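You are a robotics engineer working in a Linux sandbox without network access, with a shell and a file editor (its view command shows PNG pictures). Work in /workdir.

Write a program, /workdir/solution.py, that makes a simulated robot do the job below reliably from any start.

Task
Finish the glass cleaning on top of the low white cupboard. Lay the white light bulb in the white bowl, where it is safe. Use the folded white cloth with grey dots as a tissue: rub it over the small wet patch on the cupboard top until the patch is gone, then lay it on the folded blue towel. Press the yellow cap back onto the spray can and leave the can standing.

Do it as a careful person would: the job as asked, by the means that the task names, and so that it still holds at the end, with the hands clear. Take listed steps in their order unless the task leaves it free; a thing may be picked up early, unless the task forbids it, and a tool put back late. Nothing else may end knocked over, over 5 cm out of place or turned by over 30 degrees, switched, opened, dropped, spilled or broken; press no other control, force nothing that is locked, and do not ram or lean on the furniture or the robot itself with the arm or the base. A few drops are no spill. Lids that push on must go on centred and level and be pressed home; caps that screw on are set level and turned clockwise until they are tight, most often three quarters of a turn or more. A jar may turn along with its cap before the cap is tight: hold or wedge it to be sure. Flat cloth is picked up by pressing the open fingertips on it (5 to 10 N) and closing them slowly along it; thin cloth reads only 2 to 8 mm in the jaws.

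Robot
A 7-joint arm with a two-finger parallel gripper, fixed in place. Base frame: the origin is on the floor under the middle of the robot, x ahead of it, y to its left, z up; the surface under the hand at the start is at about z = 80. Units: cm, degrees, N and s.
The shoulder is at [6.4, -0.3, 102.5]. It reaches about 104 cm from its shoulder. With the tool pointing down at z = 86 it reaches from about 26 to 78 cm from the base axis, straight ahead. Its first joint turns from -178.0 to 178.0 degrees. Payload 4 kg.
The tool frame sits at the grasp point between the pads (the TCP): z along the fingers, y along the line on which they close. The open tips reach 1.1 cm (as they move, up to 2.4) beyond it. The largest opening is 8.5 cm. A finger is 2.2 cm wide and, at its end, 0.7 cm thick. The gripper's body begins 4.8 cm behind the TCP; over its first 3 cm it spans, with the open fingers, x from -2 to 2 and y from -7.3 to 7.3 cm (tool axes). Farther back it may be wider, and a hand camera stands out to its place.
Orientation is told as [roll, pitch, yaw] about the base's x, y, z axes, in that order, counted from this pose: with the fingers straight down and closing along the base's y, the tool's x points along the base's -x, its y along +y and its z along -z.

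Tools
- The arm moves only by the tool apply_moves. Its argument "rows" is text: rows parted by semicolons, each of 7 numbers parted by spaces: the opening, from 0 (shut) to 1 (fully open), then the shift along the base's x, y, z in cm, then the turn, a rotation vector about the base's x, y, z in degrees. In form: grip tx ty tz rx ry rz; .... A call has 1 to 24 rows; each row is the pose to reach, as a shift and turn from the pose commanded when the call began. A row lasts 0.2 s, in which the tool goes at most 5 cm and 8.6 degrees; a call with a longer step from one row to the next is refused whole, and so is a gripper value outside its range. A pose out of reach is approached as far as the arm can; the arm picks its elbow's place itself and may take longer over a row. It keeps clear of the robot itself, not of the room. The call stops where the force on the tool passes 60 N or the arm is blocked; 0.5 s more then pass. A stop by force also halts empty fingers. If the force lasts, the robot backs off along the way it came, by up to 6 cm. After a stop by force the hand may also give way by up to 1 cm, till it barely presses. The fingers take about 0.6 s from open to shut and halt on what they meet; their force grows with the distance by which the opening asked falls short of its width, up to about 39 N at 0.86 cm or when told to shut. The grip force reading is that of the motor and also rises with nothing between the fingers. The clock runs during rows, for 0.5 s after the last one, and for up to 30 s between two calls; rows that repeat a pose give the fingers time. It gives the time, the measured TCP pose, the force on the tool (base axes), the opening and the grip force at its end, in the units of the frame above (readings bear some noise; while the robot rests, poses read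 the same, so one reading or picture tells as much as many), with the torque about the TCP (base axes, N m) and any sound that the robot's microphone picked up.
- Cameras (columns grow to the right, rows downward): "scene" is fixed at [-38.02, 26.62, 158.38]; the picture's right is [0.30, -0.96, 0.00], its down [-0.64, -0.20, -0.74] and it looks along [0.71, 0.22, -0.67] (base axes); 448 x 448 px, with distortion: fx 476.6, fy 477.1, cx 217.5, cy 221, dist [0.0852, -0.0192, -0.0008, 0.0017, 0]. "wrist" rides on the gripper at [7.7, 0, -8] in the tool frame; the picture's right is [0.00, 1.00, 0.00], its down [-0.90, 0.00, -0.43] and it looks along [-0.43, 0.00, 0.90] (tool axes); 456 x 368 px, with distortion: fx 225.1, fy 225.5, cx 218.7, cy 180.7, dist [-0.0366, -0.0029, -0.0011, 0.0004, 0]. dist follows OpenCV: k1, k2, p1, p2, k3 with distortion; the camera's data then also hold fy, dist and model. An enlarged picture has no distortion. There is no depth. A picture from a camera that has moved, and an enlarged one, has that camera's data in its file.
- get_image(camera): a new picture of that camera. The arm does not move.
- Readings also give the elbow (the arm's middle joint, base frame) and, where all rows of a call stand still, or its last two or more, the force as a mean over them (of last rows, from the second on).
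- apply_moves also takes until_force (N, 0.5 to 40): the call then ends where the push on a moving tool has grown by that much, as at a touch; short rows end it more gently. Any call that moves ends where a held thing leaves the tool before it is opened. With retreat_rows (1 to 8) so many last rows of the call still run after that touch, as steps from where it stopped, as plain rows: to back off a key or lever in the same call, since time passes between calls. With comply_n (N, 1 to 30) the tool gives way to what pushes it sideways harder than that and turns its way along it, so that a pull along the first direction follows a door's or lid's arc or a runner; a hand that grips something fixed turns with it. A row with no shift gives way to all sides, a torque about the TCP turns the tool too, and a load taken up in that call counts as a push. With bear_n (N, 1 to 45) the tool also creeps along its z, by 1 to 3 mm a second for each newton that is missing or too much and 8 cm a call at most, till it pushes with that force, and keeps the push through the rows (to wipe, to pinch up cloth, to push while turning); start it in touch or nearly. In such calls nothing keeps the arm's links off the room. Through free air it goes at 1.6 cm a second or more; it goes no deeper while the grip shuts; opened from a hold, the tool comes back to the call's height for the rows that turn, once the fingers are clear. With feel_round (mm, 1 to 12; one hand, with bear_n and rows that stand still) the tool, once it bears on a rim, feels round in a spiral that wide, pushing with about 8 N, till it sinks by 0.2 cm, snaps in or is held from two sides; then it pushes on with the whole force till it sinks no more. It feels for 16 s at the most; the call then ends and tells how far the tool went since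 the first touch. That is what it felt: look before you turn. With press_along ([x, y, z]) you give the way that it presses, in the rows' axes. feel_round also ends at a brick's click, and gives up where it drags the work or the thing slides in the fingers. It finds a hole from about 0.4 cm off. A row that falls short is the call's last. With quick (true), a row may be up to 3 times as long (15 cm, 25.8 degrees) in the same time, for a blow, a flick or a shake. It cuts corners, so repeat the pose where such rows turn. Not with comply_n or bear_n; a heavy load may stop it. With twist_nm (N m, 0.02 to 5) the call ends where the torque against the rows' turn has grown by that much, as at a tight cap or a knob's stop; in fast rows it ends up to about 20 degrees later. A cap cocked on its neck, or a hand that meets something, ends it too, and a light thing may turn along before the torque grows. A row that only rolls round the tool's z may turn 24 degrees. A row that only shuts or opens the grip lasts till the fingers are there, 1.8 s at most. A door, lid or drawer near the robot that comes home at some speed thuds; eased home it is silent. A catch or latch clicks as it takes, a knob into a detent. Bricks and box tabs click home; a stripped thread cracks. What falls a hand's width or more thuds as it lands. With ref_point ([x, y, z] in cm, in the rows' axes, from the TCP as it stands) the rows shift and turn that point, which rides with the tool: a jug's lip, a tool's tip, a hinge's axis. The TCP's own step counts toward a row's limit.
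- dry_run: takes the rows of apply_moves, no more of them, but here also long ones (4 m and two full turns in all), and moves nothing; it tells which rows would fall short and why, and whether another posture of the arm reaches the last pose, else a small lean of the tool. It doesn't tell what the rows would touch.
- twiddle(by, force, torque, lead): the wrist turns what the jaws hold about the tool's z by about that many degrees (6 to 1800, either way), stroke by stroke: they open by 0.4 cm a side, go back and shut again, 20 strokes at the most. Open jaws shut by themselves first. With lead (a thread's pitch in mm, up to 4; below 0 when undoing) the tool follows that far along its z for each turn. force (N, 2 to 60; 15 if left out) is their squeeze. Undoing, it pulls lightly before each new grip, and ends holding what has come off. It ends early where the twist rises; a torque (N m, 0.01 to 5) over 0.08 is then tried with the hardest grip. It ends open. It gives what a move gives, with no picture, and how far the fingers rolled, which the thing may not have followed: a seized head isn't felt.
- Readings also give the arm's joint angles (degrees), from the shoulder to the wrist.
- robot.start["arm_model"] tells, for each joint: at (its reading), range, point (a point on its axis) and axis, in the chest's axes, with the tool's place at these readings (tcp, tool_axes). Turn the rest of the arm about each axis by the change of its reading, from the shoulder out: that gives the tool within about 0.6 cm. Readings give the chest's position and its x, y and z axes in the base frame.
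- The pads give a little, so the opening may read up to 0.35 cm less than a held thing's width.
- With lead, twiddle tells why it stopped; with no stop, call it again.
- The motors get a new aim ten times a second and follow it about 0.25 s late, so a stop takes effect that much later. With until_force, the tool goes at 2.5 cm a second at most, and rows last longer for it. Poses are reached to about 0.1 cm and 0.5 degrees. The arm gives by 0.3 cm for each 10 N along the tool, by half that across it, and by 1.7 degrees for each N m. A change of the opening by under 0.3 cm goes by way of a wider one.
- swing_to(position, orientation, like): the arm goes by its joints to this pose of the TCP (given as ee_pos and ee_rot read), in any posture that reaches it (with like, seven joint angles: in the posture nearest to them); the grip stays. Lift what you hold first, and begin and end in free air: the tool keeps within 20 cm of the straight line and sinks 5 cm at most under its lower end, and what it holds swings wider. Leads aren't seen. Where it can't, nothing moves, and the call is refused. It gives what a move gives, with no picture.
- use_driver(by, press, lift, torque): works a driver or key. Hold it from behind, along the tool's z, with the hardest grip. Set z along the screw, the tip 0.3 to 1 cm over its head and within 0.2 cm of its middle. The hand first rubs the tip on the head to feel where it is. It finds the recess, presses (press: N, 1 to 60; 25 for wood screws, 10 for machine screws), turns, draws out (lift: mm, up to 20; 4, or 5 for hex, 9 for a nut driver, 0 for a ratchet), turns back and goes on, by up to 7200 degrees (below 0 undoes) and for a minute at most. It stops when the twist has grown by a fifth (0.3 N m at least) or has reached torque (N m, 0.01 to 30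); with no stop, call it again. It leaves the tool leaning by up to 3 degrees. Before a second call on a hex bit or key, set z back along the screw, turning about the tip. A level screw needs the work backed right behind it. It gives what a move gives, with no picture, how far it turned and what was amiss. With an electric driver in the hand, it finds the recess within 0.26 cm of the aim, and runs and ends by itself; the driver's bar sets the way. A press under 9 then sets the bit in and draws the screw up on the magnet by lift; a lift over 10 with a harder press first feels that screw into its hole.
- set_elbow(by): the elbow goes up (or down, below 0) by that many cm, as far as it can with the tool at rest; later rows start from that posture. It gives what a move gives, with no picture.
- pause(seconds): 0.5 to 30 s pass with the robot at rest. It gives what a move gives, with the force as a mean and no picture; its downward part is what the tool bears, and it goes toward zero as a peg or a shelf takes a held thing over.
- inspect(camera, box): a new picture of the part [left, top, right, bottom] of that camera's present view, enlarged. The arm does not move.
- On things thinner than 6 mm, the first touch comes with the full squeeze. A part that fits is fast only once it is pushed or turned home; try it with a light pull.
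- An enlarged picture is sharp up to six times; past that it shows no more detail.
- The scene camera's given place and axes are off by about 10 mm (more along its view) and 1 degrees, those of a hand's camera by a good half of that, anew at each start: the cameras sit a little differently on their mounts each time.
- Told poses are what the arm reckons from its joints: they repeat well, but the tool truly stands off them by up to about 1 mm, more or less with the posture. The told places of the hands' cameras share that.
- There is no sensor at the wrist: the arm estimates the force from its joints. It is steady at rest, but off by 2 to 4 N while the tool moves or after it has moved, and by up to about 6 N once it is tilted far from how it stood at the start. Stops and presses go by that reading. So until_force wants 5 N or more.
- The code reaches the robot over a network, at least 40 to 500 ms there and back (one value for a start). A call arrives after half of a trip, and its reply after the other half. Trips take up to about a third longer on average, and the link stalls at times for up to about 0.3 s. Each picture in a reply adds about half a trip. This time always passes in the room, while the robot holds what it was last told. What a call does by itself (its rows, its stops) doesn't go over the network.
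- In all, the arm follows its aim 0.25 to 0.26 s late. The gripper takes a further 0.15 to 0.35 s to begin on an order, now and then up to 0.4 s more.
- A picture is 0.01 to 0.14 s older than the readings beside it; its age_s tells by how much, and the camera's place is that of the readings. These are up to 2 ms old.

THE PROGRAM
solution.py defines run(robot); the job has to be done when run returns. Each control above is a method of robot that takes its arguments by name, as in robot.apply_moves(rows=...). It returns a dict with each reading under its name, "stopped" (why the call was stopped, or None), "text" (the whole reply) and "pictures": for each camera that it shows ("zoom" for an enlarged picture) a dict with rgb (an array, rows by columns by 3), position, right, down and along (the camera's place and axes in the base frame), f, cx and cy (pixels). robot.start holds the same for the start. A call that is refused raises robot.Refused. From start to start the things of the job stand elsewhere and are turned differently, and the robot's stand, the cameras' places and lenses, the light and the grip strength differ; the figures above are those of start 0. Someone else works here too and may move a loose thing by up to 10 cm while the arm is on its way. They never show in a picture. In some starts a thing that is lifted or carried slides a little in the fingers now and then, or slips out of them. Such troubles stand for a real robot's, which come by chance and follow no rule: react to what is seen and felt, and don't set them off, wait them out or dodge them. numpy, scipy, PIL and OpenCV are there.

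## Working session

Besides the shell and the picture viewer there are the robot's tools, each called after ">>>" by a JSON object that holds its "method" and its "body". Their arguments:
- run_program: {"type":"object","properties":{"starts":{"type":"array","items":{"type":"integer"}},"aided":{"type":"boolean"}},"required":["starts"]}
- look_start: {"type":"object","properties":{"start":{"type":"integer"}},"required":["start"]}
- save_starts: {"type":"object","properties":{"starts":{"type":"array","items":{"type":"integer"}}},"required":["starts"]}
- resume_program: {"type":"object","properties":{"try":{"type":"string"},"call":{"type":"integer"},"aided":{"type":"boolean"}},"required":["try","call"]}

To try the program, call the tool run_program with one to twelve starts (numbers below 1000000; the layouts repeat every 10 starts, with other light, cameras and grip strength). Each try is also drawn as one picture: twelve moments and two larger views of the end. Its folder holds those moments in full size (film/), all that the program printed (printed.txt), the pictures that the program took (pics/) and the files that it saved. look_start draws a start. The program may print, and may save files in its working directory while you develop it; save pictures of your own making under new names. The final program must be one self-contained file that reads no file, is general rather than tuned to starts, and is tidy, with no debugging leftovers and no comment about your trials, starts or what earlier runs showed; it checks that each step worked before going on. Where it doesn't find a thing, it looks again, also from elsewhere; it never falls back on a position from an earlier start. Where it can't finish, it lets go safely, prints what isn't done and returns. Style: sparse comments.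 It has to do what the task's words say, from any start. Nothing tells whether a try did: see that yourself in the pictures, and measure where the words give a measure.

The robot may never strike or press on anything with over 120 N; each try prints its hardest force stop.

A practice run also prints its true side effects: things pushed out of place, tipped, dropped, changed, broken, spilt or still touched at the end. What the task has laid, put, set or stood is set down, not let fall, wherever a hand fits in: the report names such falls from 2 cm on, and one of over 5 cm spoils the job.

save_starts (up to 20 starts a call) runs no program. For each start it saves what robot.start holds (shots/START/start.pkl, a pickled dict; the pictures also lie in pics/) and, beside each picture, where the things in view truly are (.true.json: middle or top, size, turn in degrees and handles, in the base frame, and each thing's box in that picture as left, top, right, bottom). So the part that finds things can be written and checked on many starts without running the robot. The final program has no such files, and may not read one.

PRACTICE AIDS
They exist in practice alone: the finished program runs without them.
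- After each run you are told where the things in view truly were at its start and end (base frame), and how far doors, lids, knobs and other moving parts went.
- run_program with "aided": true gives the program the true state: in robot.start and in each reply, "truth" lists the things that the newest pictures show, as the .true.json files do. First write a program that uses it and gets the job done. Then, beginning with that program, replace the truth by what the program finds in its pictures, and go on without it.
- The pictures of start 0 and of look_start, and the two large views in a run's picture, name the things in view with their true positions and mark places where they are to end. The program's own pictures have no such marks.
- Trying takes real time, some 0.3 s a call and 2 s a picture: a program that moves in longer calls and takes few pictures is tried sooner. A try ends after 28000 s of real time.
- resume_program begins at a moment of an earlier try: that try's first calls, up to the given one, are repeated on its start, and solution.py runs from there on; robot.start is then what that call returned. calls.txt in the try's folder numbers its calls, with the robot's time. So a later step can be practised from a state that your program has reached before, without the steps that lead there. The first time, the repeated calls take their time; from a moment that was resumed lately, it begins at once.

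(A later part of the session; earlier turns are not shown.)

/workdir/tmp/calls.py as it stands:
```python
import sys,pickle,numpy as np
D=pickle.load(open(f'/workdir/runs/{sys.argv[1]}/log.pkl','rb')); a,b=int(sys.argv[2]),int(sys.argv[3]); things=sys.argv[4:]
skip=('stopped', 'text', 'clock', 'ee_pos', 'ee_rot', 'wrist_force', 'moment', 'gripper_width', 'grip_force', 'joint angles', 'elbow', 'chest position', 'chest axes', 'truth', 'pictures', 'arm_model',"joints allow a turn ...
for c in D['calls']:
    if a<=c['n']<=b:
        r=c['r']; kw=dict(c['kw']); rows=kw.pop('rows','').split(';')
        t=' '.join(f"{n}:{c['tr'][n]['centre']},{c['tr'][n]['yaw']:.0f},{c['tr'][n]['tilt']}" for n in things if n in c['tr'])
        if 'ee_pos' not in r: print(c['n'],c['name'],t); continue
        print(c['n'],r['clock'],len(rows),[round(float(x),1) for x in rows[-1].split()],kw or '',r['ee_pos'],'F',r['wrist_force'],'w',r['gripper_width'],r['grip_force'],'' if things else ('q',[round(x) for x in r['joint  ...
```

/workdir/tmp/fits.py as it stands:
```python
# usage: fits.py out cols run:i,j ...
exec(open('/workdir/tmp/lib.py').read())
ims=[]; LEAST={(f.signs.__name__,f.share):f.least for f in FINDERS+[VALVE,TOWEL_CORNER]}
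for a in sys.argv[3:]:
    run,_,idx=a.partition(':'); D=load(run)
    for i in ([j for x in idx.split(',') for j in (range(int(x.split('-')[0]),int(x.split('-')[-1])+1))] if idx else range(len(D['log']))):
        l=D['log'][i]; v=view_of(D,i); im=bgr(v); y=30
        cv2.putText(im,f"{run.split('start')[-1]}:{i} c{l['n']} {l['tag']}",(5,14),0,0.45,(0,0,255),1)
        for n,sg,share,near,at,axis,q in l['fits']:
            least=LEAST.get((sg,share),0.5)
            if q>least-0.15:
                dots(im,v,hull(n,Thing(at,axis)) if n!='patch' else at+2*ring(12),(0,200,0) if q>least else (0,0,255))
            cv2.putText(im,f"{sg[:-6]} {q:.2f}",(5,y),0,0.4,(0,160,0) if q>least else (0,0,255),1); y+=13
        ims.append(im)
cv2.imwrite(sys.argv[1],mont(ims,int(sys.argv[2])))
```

>>> {"method": "run_program", "body": {"starts": [110,111,112,113,114,115,116,117,118,119,127,129]}}

```text
start 110: the program ran to its end; ended at 279 s after 128 calls; force stops 0; side effects: none; picture: runs/021_start110/film.png
truly, at the start (base frame, cm): light bulb middle [19.3, 75.5, 82.9], turned -150.0 degrees; serving bowl middle [52.5, 39.8, 84.0], turned -135.0 degrees; folded cleaning cloth middle [14.8, 46.1, 81.0], turned 112.0 degrees; folded hand towel middle [33.2, 29.0, 82.7], turned -135.0 degrees; furniture polish can middle [22.7, 64.7, 89.7], turned -100.0 degrees; lid middle [37.5, 54.5, 82.6], turned -135.0 degrees
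truly, at the end (base frame, cm): light bulb middle [52.6, 39.9, 83.8], turned -157.0 degrees; serving bowl middle [52.6, 39.8, 84.0], turned -135.0 degrees; folded cleaning cloth middle [33.2, 28.4, 86.5], turned 94.0 degrees; folded hand towel middle [33.2, 29.0, 82.7], turned -135.0 degrees; furniture polish can middle [22.7, 64.7, 89.7], turned -100.0 degrees; lid middle [22.7, 64.7, 99.0], turned -96.0 degrees
truly, parts that move: left low cupboard door turns from 0 (shut) to 108 (open) degrees: 0 at the start, 0 to 0 on the way, 0 at the end; right low cupboard door turns from 0 (shut) to 108 (open) degrees: 0 at the start, 0 to 0 on the way, 0 at the end
find_top ok call 12 pic 6 t 20.8 cpu 14
   {'cap': [33.1, 36.3], 'can': [29.8, 53.8], 'cloth': [11.2, 46.0], 'towel': [12.4, 20.4], 'bulb': [33.0, 64.3], 'bowl': [33.2, 15.1], 'patch': [14.7, 66.3]}
stow_bulb ok call 30 pic 10 t 67.0 cpu 5
wipe ok call 76 pic 17 t 165.9 cpu 3
lay_cloth ok call 105 pic 22 t 246.6 cpu 3
  call 119 snap stopped in row 12: the force on the tool changed by as much  [22.55, 64.8, 99.26] 5.63 
fit_cap ok call 122 pic 26 t 273.7 cpu 1
done

start 111: the program ran to its end; ended at 282 s after 133 calls; force stops 0; side effects: none; picture: runs/021_start111/film.png
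truly, at the start (base frame, cm): light bulb middle [17.7, 74.2, 82.9], turned 103.0 degrees; serving bowl middle [56.1, 43.4, 84.0], turned -135.0 degrees; folded cleaning cloth middle [22.0, 48.3, 81.0], turned 43.0 degrees; folded hand towel middle [36.8, 32.5, 82.7], turned -135.0 degrees; furniture polish can middle [30.3, 65.2, 89.7], turned 79.0 degrees
truly, at the end (base frame, cm): light bulb middle [55.9, 43.1, 83.8], turned 103.0 degrees; serving bowl middle [56.1, 43.3, 84.0], turned -136.0 degrees; folded cleaning cloth middle [36.9, 32.7, 86.5], turned -5.0 degrees; folded hand towel middle [36.8, 32.5, 82.7], turned -135.0 degrees; furniture polish can middle [30.3, 65.1, 89.7], turned 79.0 degrees; lid middle [30.3, 65.1, 99.0], turned -124.0 degrees
truly, parts that move: left low cupboard door turns from 0 (shut) to 108 (open) degrees: 0 at the start, 0 to 0 on the way, 0 at the end; right low cupboard door turns from 0 (shut) to 108 (open) degrees: 0 at the start, 0 to 0 on the way, 0 at the end
find_top ok call 10 pic 5 t 16.5 cpu 11
   {'cap': [33.1, 36.7], 'can': [30.3, 49.1], 'cloth': [12.8, 42.9], 'towel': [12.4, 20.9], 'bulb': [29.2, 66.3], 'bowl': [33.5, 15.6], 'patch': [14.6, 66.4]}
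stow_bulb ok call 27 pic 9 t 59.9 cpu 5
wipe ok call 79 pic 16 t 166.6 cpu 3
lay_cloth ok call 110 pic 21 t 246.9 cpu 3
  call 124 snap stopped in row 13: the force on the tool changed by as much  [30.23, 65.16, 99.28] 5.64 
fit_cap ok call 127 pic 25 t 275.2 cpu 1
done

start 112: the program ran to its end; ended at 335 s after 179 calls; force stops 0; side effects: none; picture: runs/021_start112/film.png
truly, at the start (base frame, cm): light bulb middle [10.8, 84.4, 82.9], turned 39.0 degrees; serving bowl middle [52.5, 39.8, 84.0], turned -135.0 degrees; folded cleaning cloth middle [14.7, 48.2, 81.0], turned 69.0 degrees; folded hand towel middle [33.2, 29.0, 82.7], turned -135.0 degrees; furniture polish can middle [27.7, 66.5, 89.7], turned -104.0 degrees; lid middle [37.5, 54.5, 82.6], turned -135.0 degrees
truly, at the end (base frame, cm): light bulb middle [51.9, 39.5, 83.9], turned 48.0 degrees; serving bowl middle [52.5, 39.8, 84.0], turned -135.0 degrees; folded cleaning cloth middle [32.7, 27.7, 86.5], turned 92.0 degrees; folded hand towel middle [33.2, 29.0, 82.7], turned -135.0 degrees; furniture polish can middle [27.7, 66.6, 89.7], turned -105.0 degrees; lid middle [27.7, 66.6, 99.0], turned -103.0 degrees
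truly, parts that move: left low cupboard door turns from 0 (shut) to 108 (open) degrees: 0 at the start, 0 to 0 on the way, 0 at the end; right low cupboard door turns from 0 (shut) to 108 (open) degrees: 0 at the start, 0 to 0 on the way, 0 at the end
re
   call 9 ['find_top:918', 'survey_views:898', 'go_above:805', 'travel:759', 'look_out:778', 'swing:772'] [ -1.88  31.46 111.97] 8.53
  refused after call 11 swing_to it found no way there; nothing moved {'position': [-3.0, 46.0, 116.0], 'orientation': [-0.0, 26.0, -78.0], 'like': [102.0, 10.0, 0.0, 100.0, 0.0, 60.0, 0.0]} [ 60. -11. -25. 105. -20.  72.  49.]
  refused after call 11 swing_to it found no way there; nothing moved {'position': [-3.0, 46.0, 116.0], 'orientation': [-0.0, 26.0, -78.0], 'like': [89.0, 10.0, -25.0, 100.0, 0.0, 60.0, 0.0]} [ 60. -11. -25. 105. -20.  72.  49.]
  refused after call 11 swing_to it found no way there; nothing moved {'position': [-3.0, 46.0, 121.0], 'orientation': [-0.0, 26.0, -78.0], 'like': [102.0, 10.0, 0.0, 100.0, 0.0, 60.0, 0.0]} [ 60. -11. -25. 105. -20.  72.  49.]
  refused after call 11 swing_to it found no way there; nothing moved {'position': [-3.0, 46.0, 121.0], 'orientation': [-0.0, 26.0, -78.0], 'like': [89.0, 10.0, -25.0, 100.0, 0.0, 60.0, 0.0]} [ 60. -11. -25. 105. -20.  72.  49.]
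  refused after call 11 swing_to it found no way there; nothing moved {'position': [7.0, 47.0, 116.0], 'orientation': [-0.0, 26.0, -90.0], 'like': [90.0, 10.0, 0.0, 100.0, 0.0, 60.0, 0.0]} [ 60. -11. -25. 105. -20.  72.  49.]
  refused after call 11 swing_to it found no way there; nothing moved {'position': [7.0, 47.0, 116.0], 'orientation': [-0.0, 26.0, -90.0], 'like': [77.0, 10.0, -25.0, 100.0, 0.0, 60.0, 0.0]} [ 60. -11. -25. 105. -20.  72.  49.]
  refused after call 11 swing_to it found no way there; nothing moved {'position': [7.0, 47.0, 121.0], 'orientation': [-0.0, 26.0, -90.0], 'like': [90.0, 10.0, 0.0, 100.0, 0.0, 60.0, 0.0]} [ 60. -11. -25. 105. -20.  72.  49.]
  refused after call 11 swing_to it found no way there; nothing moved {'position': [7.0, 47.0, 121.0], 'orientation': [-0.0, 26.0, -90.0], 'like': [77.0, 10.0, -25.0, 100.0, 0.0, 60.0, 0.0]} [ 60. -11. -25. 105. -20.  72.  49.]
find_top ok call 21 pic 9 t 41.7 cpu 17
   {'cap': [32.6, 36.1], 'can': [34.2, 51.3], 'cloth': [11.1, 49.4], 'towel': [11.6, 20.4], 'bulb': [37.4, 75.9], 'bowl': [32.6, 14.9], 'patch': [14.5, 65.9]}
stow_bulb ok call 38 pic 13 t 85.9 cpu 3
  spot cloth pic 14 err 0.0 at [14.  59.8 80. ] from [14.4 65.5 80. ]
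wipe ok call 84 pic 20 t 192.1 cpu 3
lay_cloth ok call 128 pic 27 t 298.9 cpu 4
  call 142 snap stopped in row 13: the force on the tool changed by as much  [27.67, 66.73, 99.22] 5.68 
fit_cap ok call 145 pic 31 t 328.2 cpu 1
done

start 113: the program ran to its end; ended at 679 s after 300 calls; force stops 0; side effects: none; picture: runs/021_start113/film.png
truly, at the start (base frame, cm): light bulb middle [12.1, 77.4, 82.9], turned -47.0 degrees; serving bowl middle [52.5, 46.9, 84.0], turned -135.0 degrees; folded cleaning cloth middle [16.3, 54.5, 81.0], turned -135.0 degrees; folded hand towel middle [33.2, 36.1, 82.7], turned -135.0 degrees; furniture polish can middle [26.4, 64.5, 89.7], turned 141.0 degrees
truly, at the end (base frame, cm): light bulb middle [52.6, 46.8, 83.7], turned -47.0 degrees; serving bowl middle [52.5, 46.9, 84.0], turned -135.0 degrees; folded cleaning cloth middle [-4.0, 61.5, 81.2], turned -154.0 degrees; folded hand towel middle [33.2, 36.1, 82.7], turned -135.0 degrees; furniture polish can middle [26.5, 64.7, 89.7], turned 141.0 degrees; lid middle [26.5, 64.7, 99.0], turned -165.0 degrees
truly, parts that move: left low cupboard door turns from 0 (shut) to 108 (open) degrees: 0 at the start, 0 to 0 on the way, 0 at the end; right low cupboard door turns from 0 (shut) to 108 (open) degrees: 0 at the start, 0 to 0 on the way, 0 at the end
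.0, 0.0]} [ 87.  45. -47.  34.  41.  99. 138.]
  refused after call 110 swing_to it found no way there; nothing moved {'position': [1.0, 47.0, 116.0], 'orientation': [0.0, 26.0, -84.0], 'like': [84.0, 10.0, -25.0, 100.0, 0.0, 60.0, 0.0]} [ 87.  45. -47.  34.  41.  99. 138.]
  refused after call 110 swing_to it found no way there; nothing moved {'position': [1.0, 47.0, 121.0], 'orientation': [0.0, 26.0, -84.0], 'like': [96.0, 10.0, 0.0, 100.0, 0.0, 60.0, 0.0]} [ 87.  45. -47.  34.  41.  99. 138.]
  refused after call 110 swing_to it found no way there; nothing moved {'position': [1.0, 47.0, 121.0], 'orientation': [0.0, 26.0, -84.0], 'like': [84.0, 10.0, -25.0, 100.0, 0.0, 60.0, 0.0]} [ 87.  45. -47.  34.  41.  99. 138.]
  not seen cloth pic 24 [0.49]
  not seen cloth pic 28 [0.46]
  not seen cloth pic 32 [0.42]
lay_cloth: cannot find the cloth
   call 129 ['lay_cloth:1231', 'take_cloth:1192', 'find:941'] [ 5.4  55.97 97.79] 8.5
  not seen cloth pic 34 [0.48]
  not seen cloth pic 38 [0.48]
  not seen cloth pic 42 [0.42]
lay_cloth: cannot find the cloth
   call 151 ['lay_cloth:1231', 'take_cloth:1192', 'find:941'] [ 5.45 55.89 97.84] 8.5
  not seen cloth pic 44 [0.47]
  not seen cloth pic 48 [0.49]
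  not seen cloth pic 52 [0.41]
lay_cloth: cannot find the cloth
   call 173 ['lay_cloth:1231', 'take_cloth:1192', 'find:941'] [ 5.44 55.95 97.83] 8.5
lay_cloth FAILED call 175 pic 53 t 440.3 cpu 23
  call 189 snap stopped in row 10: the force on the tool changed by as much  [26.48, 64.63, 99.36] 5.62 
fit_cap ok call 192 pic 57 t 474.2 cpu 1
  not seen cloth pic 61 [0.49]
  not seen cloth pic 65 [0.48]
  not seen cloth pic 69 [0.42]
lay_cloth: cannot find the cloth
   call 218 ['lay_cloth:1231', 'take_cloth:1192', 'find:941'] [ 5.47 55.96 97.81] 8.46
  not seen cloth pic 71 [0.49]
  not seen cloth pic 75 [0.46]
  not seen cloth pic 79 [0.43]
lay_cloth: cannot find the cloth
   call 240 ['lay_cloth:1231', 'take_cloth:1192', 'find:941'] [ 5.36 56.01 97.8 ] 8.46
  not seen cloth pic 81 [0.47]
  not seen cloth pic 85 [0.46]
  not seen cloth pic 89 [0.42]
lay_cloth: cannot find the cloth
   call 262 ['lay_cloth:1231', 'take_cloth:1192', 'find:941'] [ 5.55 55.85 97.91] 8.46
  not seen cloth pic 91 [0.48]
  not seen cloth pic 95 [0.46]
  not seen cloth pic 99 [0.43]
lay_cloth: cannot find the cloth
   call 284 ['lay_cloth:1231', 'take_cloth:1192', 'find:941'] [ 5.49 55.98 97.91] 8.46
lay_cloth FAILED call 286 pic 100 t 669.7 cpu 26
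NOT DONE: the cloth is not on the towel

start 114: the program ran to its end; ended at 325 s after 142 calls; force stops 0; side effects: none; picture: runs/021_start114/film.png
truly, at the start (base frame, cm): light bulb middle [54.3, 56.9, 82.9], turned -180.0 degrees; serving bowl middle [65.3, -4.0, 84.0], turned 180.0 degrees; folded cleaning cloth middle [46.4, 24.9, 81.0], turned 11.0 degrees; folded hand towel middle [44.0, 2.0, 82.7], turned 180.0 degrees; furniture polish can middle [65.7, 25.4, 89.7], turned 102.0 degrees; lid middle [65.0, 17.0, 82.6], turned 180.0 degrees
truly, at the end (base frame, cm): light bulb middle [65.6, -4.1, 83.8], turned 175.0 degrees; serving bowl middle [65.4, -4.0, 84.0], turned 179.0 degrees; folded cleaning cloth middle [44.4, -0.9, 86.4], turned -48.0 degrees; folded hand towel middle [44.0, 2.0, 82.7], turned 180.0 degrees; furniture polish can middle [65.8, 25.3, 89.7], turned 102.0 degrees; lid middle [65.8, 25.3, 99.0], turned 157.0 degrees
truly, parts that move: left low cupboard door turns from 0 (shut) to 108 (open) degrees: 0 at the start, 0 to 0 on the way, -0 at the end; right low cupboard door turns from 0 (shut) to 108 (open) degrees: 0 at the start, 0 to 0 on the way, 0 at the end
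find_top ok call 11 pic 5 t 20.8 cpu 11
   {'cap': [33.0, 36.1], 'can': [33.6, 44.2], 'cloth': [14.1, 43.8], 'towel': [12.1, 20.2], 'bulb': [20.0, 76.5], 'bowl': [33.2, 14.9], 'patch': [14.7, 66.0]}
stow_bulb ok call 28 pic 9 t 67.4 cpu 4
  call 64 None stopped in row 2: the held thing left the tool; the commande [47.28, 48.31, 84.11] 5.36 
  call 66 None stopped in row 3: the held thing left the tool; the commande [47.15, 46.71, 84.88] 5.48 
  call 75 None stopped in row 4: the held thing left the tool; the commande [44.05, 30.85, 84.15] 5.4 
  spot cloth pic 14 err 0.0 at [12.9 53.9 80. ] from [11. 48. 80.]
wipe ok call 90 pic 17 t 200.5 cpu 3
  spot cloth pic 19 err 0.0 at [ 5.  61.7 80. ] from [ 4.6 66.9 80. ]
lay_cloth ok call 119 pic 22 t 286.0 cpu 2
  call 133 snap stopped in row 13: the force on the tool changed by as much  [65.9, 25.46, 99.26] 5.68 
fit_cap ok call 136 pic 26 t 317.0 cpu 1
done

start 115: the program ran to its end; ended at 291 s after 138 calls; force stops 0; side effects: none; picture: runs/021_start115/film.png
truly, at the start (base frame, cm): light bulb middle [16.0, 78.3, 82.9], turned 115.0 degrees; serving bowl middle [56.1, 43.4, 84.0], turned -135.0 degrees; folded cleaning cloth middle [21.1, 52.8, 81.0], turned -26.0 degrees; folded hand towel middle [36.8, 32.5, 82.7], turned -135.0 degrees; furniture polish can middle [27.6, 70.2, 89.7], turned -60.0 degrees
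truly, at the end (base frame, cm): light bulb middle [55.9, 43.1, 83.8], turned 117.0 degrees; serving bowl middle [56.1, 43.4, 84.0], turned -135.0 degrees; folded cleaning cloth middle [36.3, 31.7, 86.5], turned -2.0 degrees; folded hand towel middle [36.8, 32.5, 82.7], turned -135.0 degrees; furniture polish can middle [27.7, 70.2, 89.7], turned -59.0 degrees; lid middle [27.7, 70.2, 99.0], turned -120.0 degrees
truly, parts that move: left low cupboard door turns from 0 (shut) to 108 (open) degrees: 0 at the start, 0 to 0 on the way, 0 at the end; right low cupboard door turns from 0 (shut) to 108 (open) degrees: 0 at the start, 0 to 0 on the way, 0 at the end
find_top ok call 10 pic 5 t 16.3 cpu 12
   {'cap': [33.0, 36.4], 'can': [32.1, 54.3], 'cloth': [15.1, 46.9], 'towel': [12.1, 20.9], 'bulb': [30.6, 70.3], 'bowl': [33.3, 15.3], 'patch': [14.9, 66.1]}
stow_bulb ok call 27 pic 9 t 61.5 cpu 4
wipe ok call 77 pic 16 t 162.3 cpu 3
lay_cloth ok call 115 pic 22 t 256.4 cpu 3
  call 129 snap stopped in row 13: the force on the tool changed by as much  [27.66, 70.31, 99.32] 5.64 
fit_cap ok call 132 pic 26 t 284.8 cpu 1
done

start 116: the program ran to its end; ended at 433 s after 207 calls; force stops 0; side effects: none; picture: runs/021_start116/film.png
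truly, at the start (base frame, cm): light bulb middle [16.5, 78.2, 82.9], turned 62.0 degrees; serving bowl middle [56.1, 43.4, 84.0], turned -135.0 degrees; folded cleaning cloth middle [22.1, 52.3, 81.0], turned 96.0 degrees; folded hand towel middle [36.8, 32.5, 82.7], turned -135.0 degrees; furniture polish can middle [30.2, 72.3, 89.7], turned 78.0 degrees
truly, at the end (base frame, cm): light bulb middle [55.6, 43.3, 83.8], turned 66.0 degrees; serving bowl middle [56.1, 43.4, 84.0], turned -135.0 degrees; folded cleaning cloth middle [36.4, 31.8, 88.0], turned 98.0 degrees; folded hand towel middle [36.8, 32.5, 82.7], turned -135.0 degrees; furniture polish can middle [30.2, 72.3, 89.7], turned 78.0 degrees; lid middle [40.1, 66.4, 82.9], turned 22.0 degrees
truly, parts that move: left low cupboard door turns from 0 (shut) to 108 (open) degrees: 0 at the start, 0 to 0 on the way, 0 at the end; right low cupboard door turns from 0 (shut) to 108 (open) degrees: 0 at the start, 0 to 0 on the way, 0 at the end
  refused after call 0 swing_to it found no way there; nothing moved {'position': [1.0, 47.0, 116.0], 'orientation': [-0.0, 26.0, -84.0], 'like': [96.0, 10.0, 0.0, 100.0, 0.0, 60.0, 0.0]} [ 51.   3.  -0.  87.   0.  90. 129.]
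  refused after call 0 swing_to it found no way there; nothing moved {'position': [1.0, 47.0, 116.0], 'orientation': [-0.0, 26.0, -84.0], 'like': [84.0, 10.0, -25.0, 100.0, 0.0, 60.0, 0.0]} [ 51.   3.  -0.  87.   0.  90. 129.]
  refused after call 0 swing_to it found no way there; nothing moved {'position': [1.0, 47.0, 121.0], 'orientation': [-0.0, 26.0, -84.0], 'like': [96.0, 10.0, 0.0, 100.0, 0.0, 60.0, 0.0]} [ 51.   3.  -0.  87.   0.  90. 129.]
  refused after call 0 swing_to it found no way there; nothing moved {'position': [1.0, 47.0, 121.0], 'orientation': [-0.0, 26.0, -84.0], 'like': [84.0, 10.0, -25.0, 100.0, 0.0, 60.0, 0.0]} [ 51.   3.  -0.  87.   0.  90. 129.]
find_top ok call 10 pic 5 t 21.1 cpu 12
   {'cap': [32.9, 36.5], 'can': [35.2, 54.1], 'cloth': [15.6, 45.6], 'towel': [12.2, 21.1], 'bulb': [32.0, 68.6], 'bowl': [33.3, 15.4], 'patch': [14.6, 66.1]}
stow_bulb ok call 27 pic 9 t 65.7 cpu 4
  spot cloth pic 10 err 0.0 at [15.  58.3 80. ] from [14.8 63.6 80. ]
wipe ok call 80 pic 17 t 185.3 cpu 3
lay_cloth ok call 117 pic 23 t 285.8 cpu 3
  call 126 None stopped in row 7: the held thing left the tool; the commande [33.35, 61.99, 95.53] 4.64 
fit_cap: it slipped out of the fingers
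   call 126 ['fit_cap:1315', 'bring:966', 'travel:751', 'follow:702', 'send:691', 'take:673'] [33.35 61.99 95.53] 4.64
  spot cap pic 25 err 0.0 at [37.4 42.1 82.6] from [32.9 36.4 82.6]
fit_cap: missed the cap
   call 135 ['fit_cap:1300', 'hold:825'] [40.07 65.18 82.98] 7.31
fit_cap: missed the cap
   call 144 ['fit_cap:1300', 'hold:825'] [40.26 65.49 82.97] 7.28
fit_cap: missed the cap
   call 153 ['fit_cap:1300', 'hold:825'] [40.04 65.49 82.96] 7.25
fit_cap FAILED call 155 pic 31 t 352.3 cpu 1
fit_cap: missed the cap
   call 168 ['fit_cap:1300', 'hold:825'] [39.82 65.64 82.99] 7.48
fit_cap: missed the cap
   call 177 ['fit_cap:1300', 'hold:825'] [39.51 65.69 82.9 ] 7.48
fit_cap: missed the cap
   call 186 ['fit_cap:1300', 'hold:825'] [39.51 65.79 82.92] 7.48
fit_cap: missed the cap
   call 195 ['fit_cap:1300', 'hold:825'] [39.64 65.99 82.98] 7.48
fit_cap FAILED call 197 pic 42 t 424.5 cpu 1
NOT DONE: the cap is not on the can

start 117: the program ran to its end; ended at 610 s after 233 calls; force stops 0; side effects: none; picture: runs/021_start117/film.png
truly, at the start (base frame, cm): light bulb middle [27.5, 79.6, 82.9], turned -57.0 degrees; serving bowl middle [56.1, 43.4, 84.0], turned -135.0 degrees; folded cleaning cloth middle [24.1, 51.8, 81.0], turned -63.0 degrees; folded hand towel middle [36.8, 32.5, 82.7], turned -135.0 degrees; furniture polish can middle [35.7, 67.3, 89.7], turned -48.0 degrees; lid middle [41.0, 58.0, 82.6], turned -135.0 degrees
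truly, at the end (base frame, cm): light bulb middle [56.1, 44.0, 83.8], turned -62.0 degrees; serving bowl middle [55.9, 43.7, 84.0], turned -136.0 degrees; folded cleaning cloth middle [-4.0, 60.7, 78.6], turned -44.0 degrees; folded hand towel middle [36.8, 32.5, 82.7], turned -135.0 degrees; furniture polish can middle [35.6, 67.2, 89.7], turned -48.0 degrees; lid middle [35.6, 67.2, 99.0], turned -128.0 degrees
truly, parts that move: left low cupboard door turns from 0 (shut) to 108 (open) degrees: 0 at the start, 0 to 0 on the way, -0 at the end; right low cupboard door turns from 0 (shut) to 108 (open) degrees: 0 at the start, 0 to 0 on the way, 0 at the end
ay there; nothing moved {'position': [3.0, 47.0, 116.0], 'orientation': [-0.0, 26.0, -85.0], 'like': [95.0, 10.0, 0.0, 100.0, 0.0, 60.0, 0.0]} [ 51.  20.   6.  64.  -2.  96. 134.]
  refused after call 0 swing_to it found no way there; nothing moved {'position': [3.0, 47.0, 116.0], 'orientation': [-0.0, 26.0, -85.0], 'like': [82.0, 10.0, -25.0, 100.0, 0.0, 60.0, 0.0]} [ 51.  20.   6.  64.  -2.  96. 134.]
  refused after call 0 swing_to it found no way there; nothing moved {'position': [3.0, 47.0, 121.0], 'orientation': [-0.0, 26.0, -85.0], 'like': [95.0, 10.0, 0.0, 100.0, 0.0, 60.0, 0.0]} [ 51.  20.   6.  64.  -2.  96. 134.]
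  refused after call 0 swing_to it found no way there; nothing moved {'position': [3.0, 47.0, 121.0], 'orientation': [-0.0, 26.0, -85.0], 'like': [82.0, 10.0, -25.0, 100.0, 0.0, 60.0, 0.0]} [ 51.  20.   6.  64.  -2.  96. 134.]
find_top ok call 10 pic 5 t 18.7 cpu 12
   {'cap': [33.0, 36.5], 'can': [35.7, 46.4], 'cloth': [16.5, 44.0], 'towel': [12.2, 20.7], 'bulb': [38.4, 58.8], 'bowl': [33.3, 15.3], 'patch': [14.8, 66.1]}
stow_bulb ok call 28 pic 9 t 68.5 cpu 7
wipe ok call 80 pic 17 t 178.7 cpu 3
  spot cloth pic 19 err 0.0 at [ 9.1 60.4 80. ] from [ 5.  65.8 80. ]
lay_cloth: missed the cloth
   call 104 ['lay_cloth:1231', 'take_cloth:1208', 'hold:825'] [-4.15 51.63 81.32] 0.0
  call 117 None stopped in row 4: the held thing left the tool; the commande [-3.69, 51.5, 81.42] 0.0 
lay_cloth: missed the cloth
   call 118 ['lay_cloth:1231', 'take_cloth:1208', 'hold:825'] [-3.71 51.49 81.37] 0.0
lay_cloth: missed the cloth
   call 131 ['lay_cloth:1231', 'take_cloth:1208', 'hold:825'] [-3.91 51.5  81.37] 0.0
lay_cloth: missed the cloth
   call 144 ['lay_cloth:1231', 'take_cloth:1208', 'hold:825'] [-4.21 51.82 81.31] 0.0
lay_cloth FAILED call 146 pic 27 t 378.8 cpu 5
  call 162 snap stopped in row 14: the force on the tool changed by as much  [35.47, 67.28, 99.31] 5.64 
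fit_cap ok call 165 pic 31 t 417.5 cpu 1
lay_cloth: missed the cloth
   call 180 ['lay_cloth:1231', 'take_cloth:1208', 'hold:825'] [-4.44 51.96 81.37] 0.0
lay_cloth: missed the cloth
   call 193 ['lay_cloth:1231', 'take_cloth:1208', 'hold:825'] [-4.53 52.05 81.33] 0.0
lay_cloth: missed the cloth
   call 206 ['lay_cloth:1231', 'take_cloth:1208', 'hold:825'] [-4.74 52.25 81.4 ] 0.0
lay_cloth: missed the cloth
   call 219 ['lay_cloth:1231', 'take_cloth:1208', 'hold:825'] [-4.32 51.8  81.32] 0.0
lay_cloth FAILED call 221 pic 42 t 590.4 cpu 5
NOT DONE: the cloth is not on the towel

start 118: the program ran to its end; ended at 285 s after 128 calls; force stops 0; side effects: none; picture: runs/021_start118/film.png
truly, at the start (base frame, cm): light bulb middle [27.6, 69.1, 82.9], turned 50.0 degrees; serving bowl middle [52.5, 39.8, 84.0], turned -135.0 degrees; folded cleaning cloth middle [13.7, 49.5, 81.0], turned -35.0 degrees; folded hand towel middle [33.2, 29.0, 82.7], turned -135.0 degrees; furniture polish can middle [28.9, 57.9, 89.7], turned -87.0 degrees; lid middle [37.5, 54.5, 82.6], turned -135.0 degrees
truly, at the end (base frame, cm): light bulb middle [52.3, 39.5, 83.9], turned 66.0 degrees; serving bowl middle [52.5, 39.8, 84.0], turned -135.0 degrees; folded cleaning cloth middle [33.8, 28.5, 86.5], turned -89.0 degrees; folded hand towel middle [32.7, 29.1, 82.7], turned -137.0 degrees; furniture polish can middle [28.9, 57.9, 89.7], turned -87.0 degrees; lid middle [28.9, 57.9, 99.0], turned -176.0 degrees
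truly, parts that move: left low cupboard door turns from 0 (shut) to 108 (open) degrees: 0 at the start, 0 to 0 on the way, -0 at the end; right low cupboard door turns from 0 (shut) to 108 (open) degrees: 0 at the start, 0 to 0 on the way, 0 at the end
  refused after call 0 swing_to it found no way there; nothing moved {'position': [1.0, 47.0, 116.0], 'orientation': [-0.0, 26.0, -83.0], 'like': [97.0, 10.0, 0.0, 100.0, 0.0, 60.0, 0.0]} [ 65.   4.  -1.  84.   0.  92. 115.]
  refused after call 0 swing_to it found no way there; nothing moved {'position': [1.0, 47.0, 116.0], 'orientation': [-0.0, 26.0, -83.0], 'like': [84.0, 10.0, -25.0, 100.0, 0.0, 60.0, 0.0]} [ 65.   4.  -1.  84.   0.  92. 115.]
  refused after call 0 swing_to it found no way there; nothing moved {'position': [1.0, 47.0, 121.0], 'orientation': [-0.0, 26.0, -83.0], 'like': [97.0, 10.0, 0.0, 100.0, 0.0, 60.0, 0.0]} [ 65.   4.  -1.  84.   0.  92. 115.]
  refused after call 0 swing_to it found no way there; nothing moved {'position': [1.0, 47.0, 121.0], 'orientation': [-0.0, 26.0, -83.0], 'like': [84.0, 10.0, -25.0, 100.0, 0.0, 60.0, 0.0]} [ 65.   4.  -1.  84.   0.  92. 115.]
find_top ok call 10 pic 5 t 18.0 cpu 13
   {'cap': [33.0, 36.4], 'can': [29.4, 44.7], 'cloth': [12.8, 49.9], 'towel': [12.3, 20.5], 'bulb': [38.9, 53.8], 'bowl': [33.4, 15.2], 'patch': [14.6, 65.9]}
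stow_bulb ok call 27 pic 9 t 68.1 cpu 8
wipe ok call 72 pic 16 t 166.0 cpu 3
lay_cloth ok call 101 pic 21 t 248.9 cpu 2
  call 115 snap stopped in row 11: the force on the tool changed by as much  [28.9, 57.96, 99.3] 5.68 
fit_cap ok call 118 pic 25 t 277.7 cpu 1
done

start 119: the program ran to its end; ended at 382 s after 153 calls; force stops 0; side effects: none; picture: runs/021_start119/film.png
truly, at the start (base frame, cm): light bulb middle [75.1, 50.2, 82.9], turned 56.0 degrees; serving bowl middle [70.3, -9.0, 84.0], turned 180.0 degrees; folded cleaning cloth middle [50.6, 23.0, 81.0], turned -83.0 degrees; folded hand towel middle [49.0, -3.0, 82.7], turned 180.0 degrees; furniture polish can middle [68.5, 29.4, 89.7], turned 79.0 degrees; lid middle [70.0, 12.0, 82.6], turned 180.0 degrees
truly, at the end (base frame, cm): light bulb middle [70.0, -8.9, 83.8], turned 52.0 degrees; serving bowl middle [70.3, -9.0, 84.0], turned -180.0 degrees; folded cleaning cloth middle [47.5, -2.5, 86.5], turned -123.0 degrees; folded hand towel middle [48.7, -2.5, 82.7], turned 178.0 degrees; furniture polish can middle [68.4, 29.4, 89.7], turned 79.0 degrees; lid middle [68.4, 29.4, 99.0], turned -156.0 degrees
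truly, parts that move: left low cupboard door turns from 0 (shut) to 108 (open) degrees: 0 at the start, 0 to 0 on the way, 0 at the end; right low cupboard door turns from 0 (shut) to 108 (open) degrees: 0 at the start, 0 to 0 on the way, 0 at the end
find_top ok call 10 pic 5 t 22.2 cpu 13
   {'cap': [32.9, 36.4], 'can': [31.2, 53.8], 'cloth': [10.6, 46.7], 'towel': [12.2, 20.5], 'bulb': [39.3, 76.5], 'bowl': [33.3, 15.2], 'patch': [14.6, 66.1]}
stow_bulb: missed the bulb
   call 17 ['stow_bulb:1044', 'hold:825'] [76.08 51.98 83.38] 6.45
stow_bulb: missed the bulb
   call 26 ['stow_bulb:1044', 'hold:825'] [76.13 52.31 83.44] 6.37
stow_bulb: missed the bulb
   call 35 ['stow_bulb:1044', 'hold:825'] [75.95 52.64 83.36] 6.47
stow_bulb ok call 54 pic 15 t 132.5 cpu 10
wipe ok call 101 pic 22 t 247.3 cpu 3
lay_cloth ok call 130 pic 27 t 337.8 cpu 3
  call 144 snap stopped in row 12: the force on the tool changed by as much  [68.72, 29.47, 99.36] 5.67 
fit_cap ok call 147 pic 31 t 372.7 cpu 1
done

start 127: the program ran to its end; ended at 297 s after 143 calls; force stops 0; side effects: none; picture: runs/021_start127/film.png
truly, at the start (base frame, cm): light bulb middle [27.5, 79.6, 82.9], turned -57.0 degrees; serving bowl middle [56.1, 43.4, 84.0], turned -135.0 degrees; folded cleaning cloth middle [24.1, 51.8, 81.0], turned -63.0 degrees; folded hand towel middle [36.8, 32.5, 82.7], turned -135.0 degrees; furniture polish can middle [35.7, 67.3, 89.7], turned -48.0 degrees; lid middle [41.0, 58.0, 82.6], turned -135.0 degrees
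truly, at the end (base frame, cm): light bulb middle [56.5, 44.1, 83.8], turned -65.0 degrees; serving bowl middle [56.0, 43.6, 84.0], turned -136.0 degrees; folded cleaning cloth middle [36.3, 33.3, 86.5], turned -85.0 degrees; folded hand towel middle [36.8, 32.5, 82.7], turned -135.0 degrees; furniture polish can middle [35.7, 67.3, 89.7], turned -48.0 degrees; lid middle [35.7, 67.3, 99.0], turned -128.0 degrees
truly, parts that move: left low cupboard door turns from 0 (shut) to 108 (open) degrees: 0 at the start, 0 to 0 on the way, 0 at the end; right low cupboard door turns from 0 (shut) to 108 (open) degrees: 0 at the start, 0 to 0 on the way, 0 at the end
  refused after call 1 swing_to it found no way there; nothing moved {'position': [5.0, 47.0, 116.0], 'orientation': [0.0, 26.0, -88.0], 'like': [92.0, 10.0, 0.0, 100.0, 0.0, 60.0, 0.0]} [ 65.   4.  -0.  88.   0.  87. 115.]
  refused after call 1 swing_to it found no way there; nothing moved {'position': [5.0, 47.0, 116.0], 'orientation': [0.0, 26.0, -88.0], 'like': [80.0, 10.0, -25.0, 100.0, 0.0, 60.0, 0.0]} [ 65.   4.  -0.  88.   0.  87. 115.]
  refused after call 1 swing_to it found no way there; nothing moved {'position': [5.0, 47.0, 121.0], 'orientation': [0.0, 26.0, -88.0], 'like': [92.0, 10.0, 0.0, 100.0, 0.0, 60.0, 0.0]} [ 65.   4.  -0.  88.   0.  87. 115.]
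  refused after call 1 swing_to it found no way there; nothing moved {'position': [5.0, 47.0, 121.0], 'orientation': [0.0, 26.0, -88.0], 'like': [80.0, 10.0, -25.0, 100.0, 0.0, 60.0, 0.0]} [ 65.   4.  -0.  88.   0.  87. 115.]
find_top ok call 11 pic 5 t 18.1 cpu 13
   {'cap': [32.8, 36.4], 'can': [35.5, 46.4], 'cloth': [18.4, 43.4], 'towel': [11.9, 20.6], 'bulb': [38.1, 59.5], 'bowl': [33.0, 15.3], 'patch': [14.7, 66.1]}
stow_bulb ok call 29 pic 9 t 66.0 cpu 7
  spot cloth pic 10 err 0.0 at [15.6 56.8 80. ] from [15.  62.1 80. ]
wipe ok call 80 pic 17 t 171.5 cpu 3
  spot cloth pic 19 err 0.0 at [ 7.1 60.6 80. ] from [ 5.  65.8 80. ]
lay_cloth ok call 116 pic 23 t 263.5 cpu 3
  call 130 snap stopped in row 12: the force on the tool changed by as much  [35.7, 67.34, 99.23] 5.66 
fit_cap ok call 133 pic 27 t 290.6 cpu 1
done

start 129: the program ran to its end; ended at 279 s after 128 calls; force stops 0; side effects: none; picture: runs/021_start129/film.png
truly, at the start (base frame, cm): light bulb middle [75.1, 50.2, 82.9], turned 56.0 degrees; serving bowl middle [70.3, -9.0, 84.0], turned 180.0 degrees; folded cleaning cloth middle [50.6, 23.0, 81.0], turned -83.0 degrees; folded hand towel middle [49.0, -3.0, 82.7], turned 180.0 degrees; furniture polish can middle [68.5, 29.4, 89.7], turned 80.0 degrees
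truly, at the end (base frame, cm): light bulb middle [69.6, -9.0, 83.8], turned 52.0 degrees; serving bowl middle [70.1, -9.2, 84.0], turned 179.0 degrees; folded cleaning cloth middle [48.7, -2.6, 86.5], turned -134.0 degrees; folded hand towel middle [49.0, -3.0, 82.7], turned 180.0 degrees; furniture polish can middle [68.5, 29.4, 89.7], turned 79.0 degrees; lid middle [68.5, 29.4, 99.0], turned -155.0 degrees
truly, parts that move: left low cupboard door turns from 0 (shut) to 108 (open) degrees: 0 at the start, 0 to 0 on the way, 0 at the end; right low cupboard door turns from 0 (shut) to 108 (open) degrees: 0 at the start, 0 to 0 on the way, 0 at the end
find_top ok call 10 pic 5 t 18.3 cpu 11
   {'cap': [32.9, 36.4], 'can': [31.3, 53.7], 'cloth': [13.6, 47.6], 'towel': [12.1, 20.4], 'bulb': [39.4, 76.6], 'bowl': [33.3, 15.1], 'patch': [14.4, 66.0]}
stow_bulb: missed the bulb
   call 17 ['stow_bulb:1044', 'hold:825'] [76.18 52.16 83.4 ] 6.36
stow_bulb ok call 36 pic 11 t 79.0 cpu 7
wipe ok call 76 pic 17 t 163.5 cpu 2
lay_cloth ok call 105 pic 22 t 243.4 cpu 2
  call 119 snap stopped in row 14: the force on the tool changed by as much  [68.67, 29.49, 99.25] 5.69 
fit_cap ok call 122 pic 26 t 272.1 cpu 1
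done
```

```bash
cd /workdir
python3 tmp/fits.py tmp/a.png 4 021_start112:0-1 021_start116:24-28 021_start113:17-20,24 021_start117:18-23 021_start119:6-7; python3 tmp/calls.py 021_start116 120 130 | cut -c1-250
```

```text
120 290.6 3 [1.0, 2.0, 3.9, -0.6, 2.1, -0.8, 0.0]  [39.61, 55.92, 93.24] F [-0.2, -0.8, 1.8] w 8.53 0.1 ('q', [60, 34, 3, 89, -4, 27, 4])   
121 get_image 
122 292.9 5 [1.0, 0.9, 1.4, -7.2, -0.0, -0.2, 0.0]  [40.62, 57.36, 86.02] F [0.2, -0.1, 1.3] w 8.53 0.0 ('q', [60, 42, 2, 90, -4, 18, 5])   
123 295.2 8 [1.0, 0.3, 0.6, -3.1, -0.2, 0.1, 0.1] {'until_force': 8.0} [40.87, 57.98, 82.89] F [-0.1, -1.6, 1.1] w 8.53 0.0 ('q', [60, 46, 1, 90, -5, 15, 5])   
124 297.0 3 [0.5, 0.0, 0.0, 0.0, 0.0, 0.0, 0.0]  [40.88, 57.98, 82.92] F [-0.3, -1.9, 0.5] w 5.63 25.7 ('q', [60, 45, 1, 90, -5, 15, 5])   
125 298.8 5 [0.5, 0.0, 0.0, 4.0, 0.0, 0.0, 0.0]  [40.84, 57.96, 86.87] F [-0.9, -0.6, 0.0] w 5.63 26.1 ('q', [60, 42, 2, 88, -4, 20, 4])   
126 301.1 13 [0.5, -12.9, 7.6, 17.4, 0.0, 0.0, 12.6]  [33.35, 61.99, 95.53] F [-1.1, -1.2, 2.3] w 4.64 0.0 ('q', [70, 35, 5, 82, -2, 32, -2]) stopped in row 7: the held thing left the too  
127 302.7 2 [0.7, 0.0, 0.0, 0.0, 0.0, 0.0, 0.0]  [33.38, 61.88, 95.17] F [-0.7, -1.0, 1.6] w 6.03 0.1 ('q', [70, 36, 5, 83, -2, 32, -2])   
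128 306.4 15 [0.7, -1.1, -2.2, 6.3, 0.0, 0.0, 0.0] {'until_force': 12.0} [32.19, 59.69, 101.52] F [-0.3, -0.8, 0.7] w 6.03 0.1 ('q', [71, 29, 5, 82, -1, 40, -3])   
129 308.2 5 [1.0, 5.1, -7.8, -7.6, -1.8, 0.9, -3.4]  [37.41, 51.88, 93.92] F [0.4, -0.4, 0.6] w 8.53 0.2 ('q', [60, 29, 2, 96, -4, 27, 4])   
130 get_image 
```

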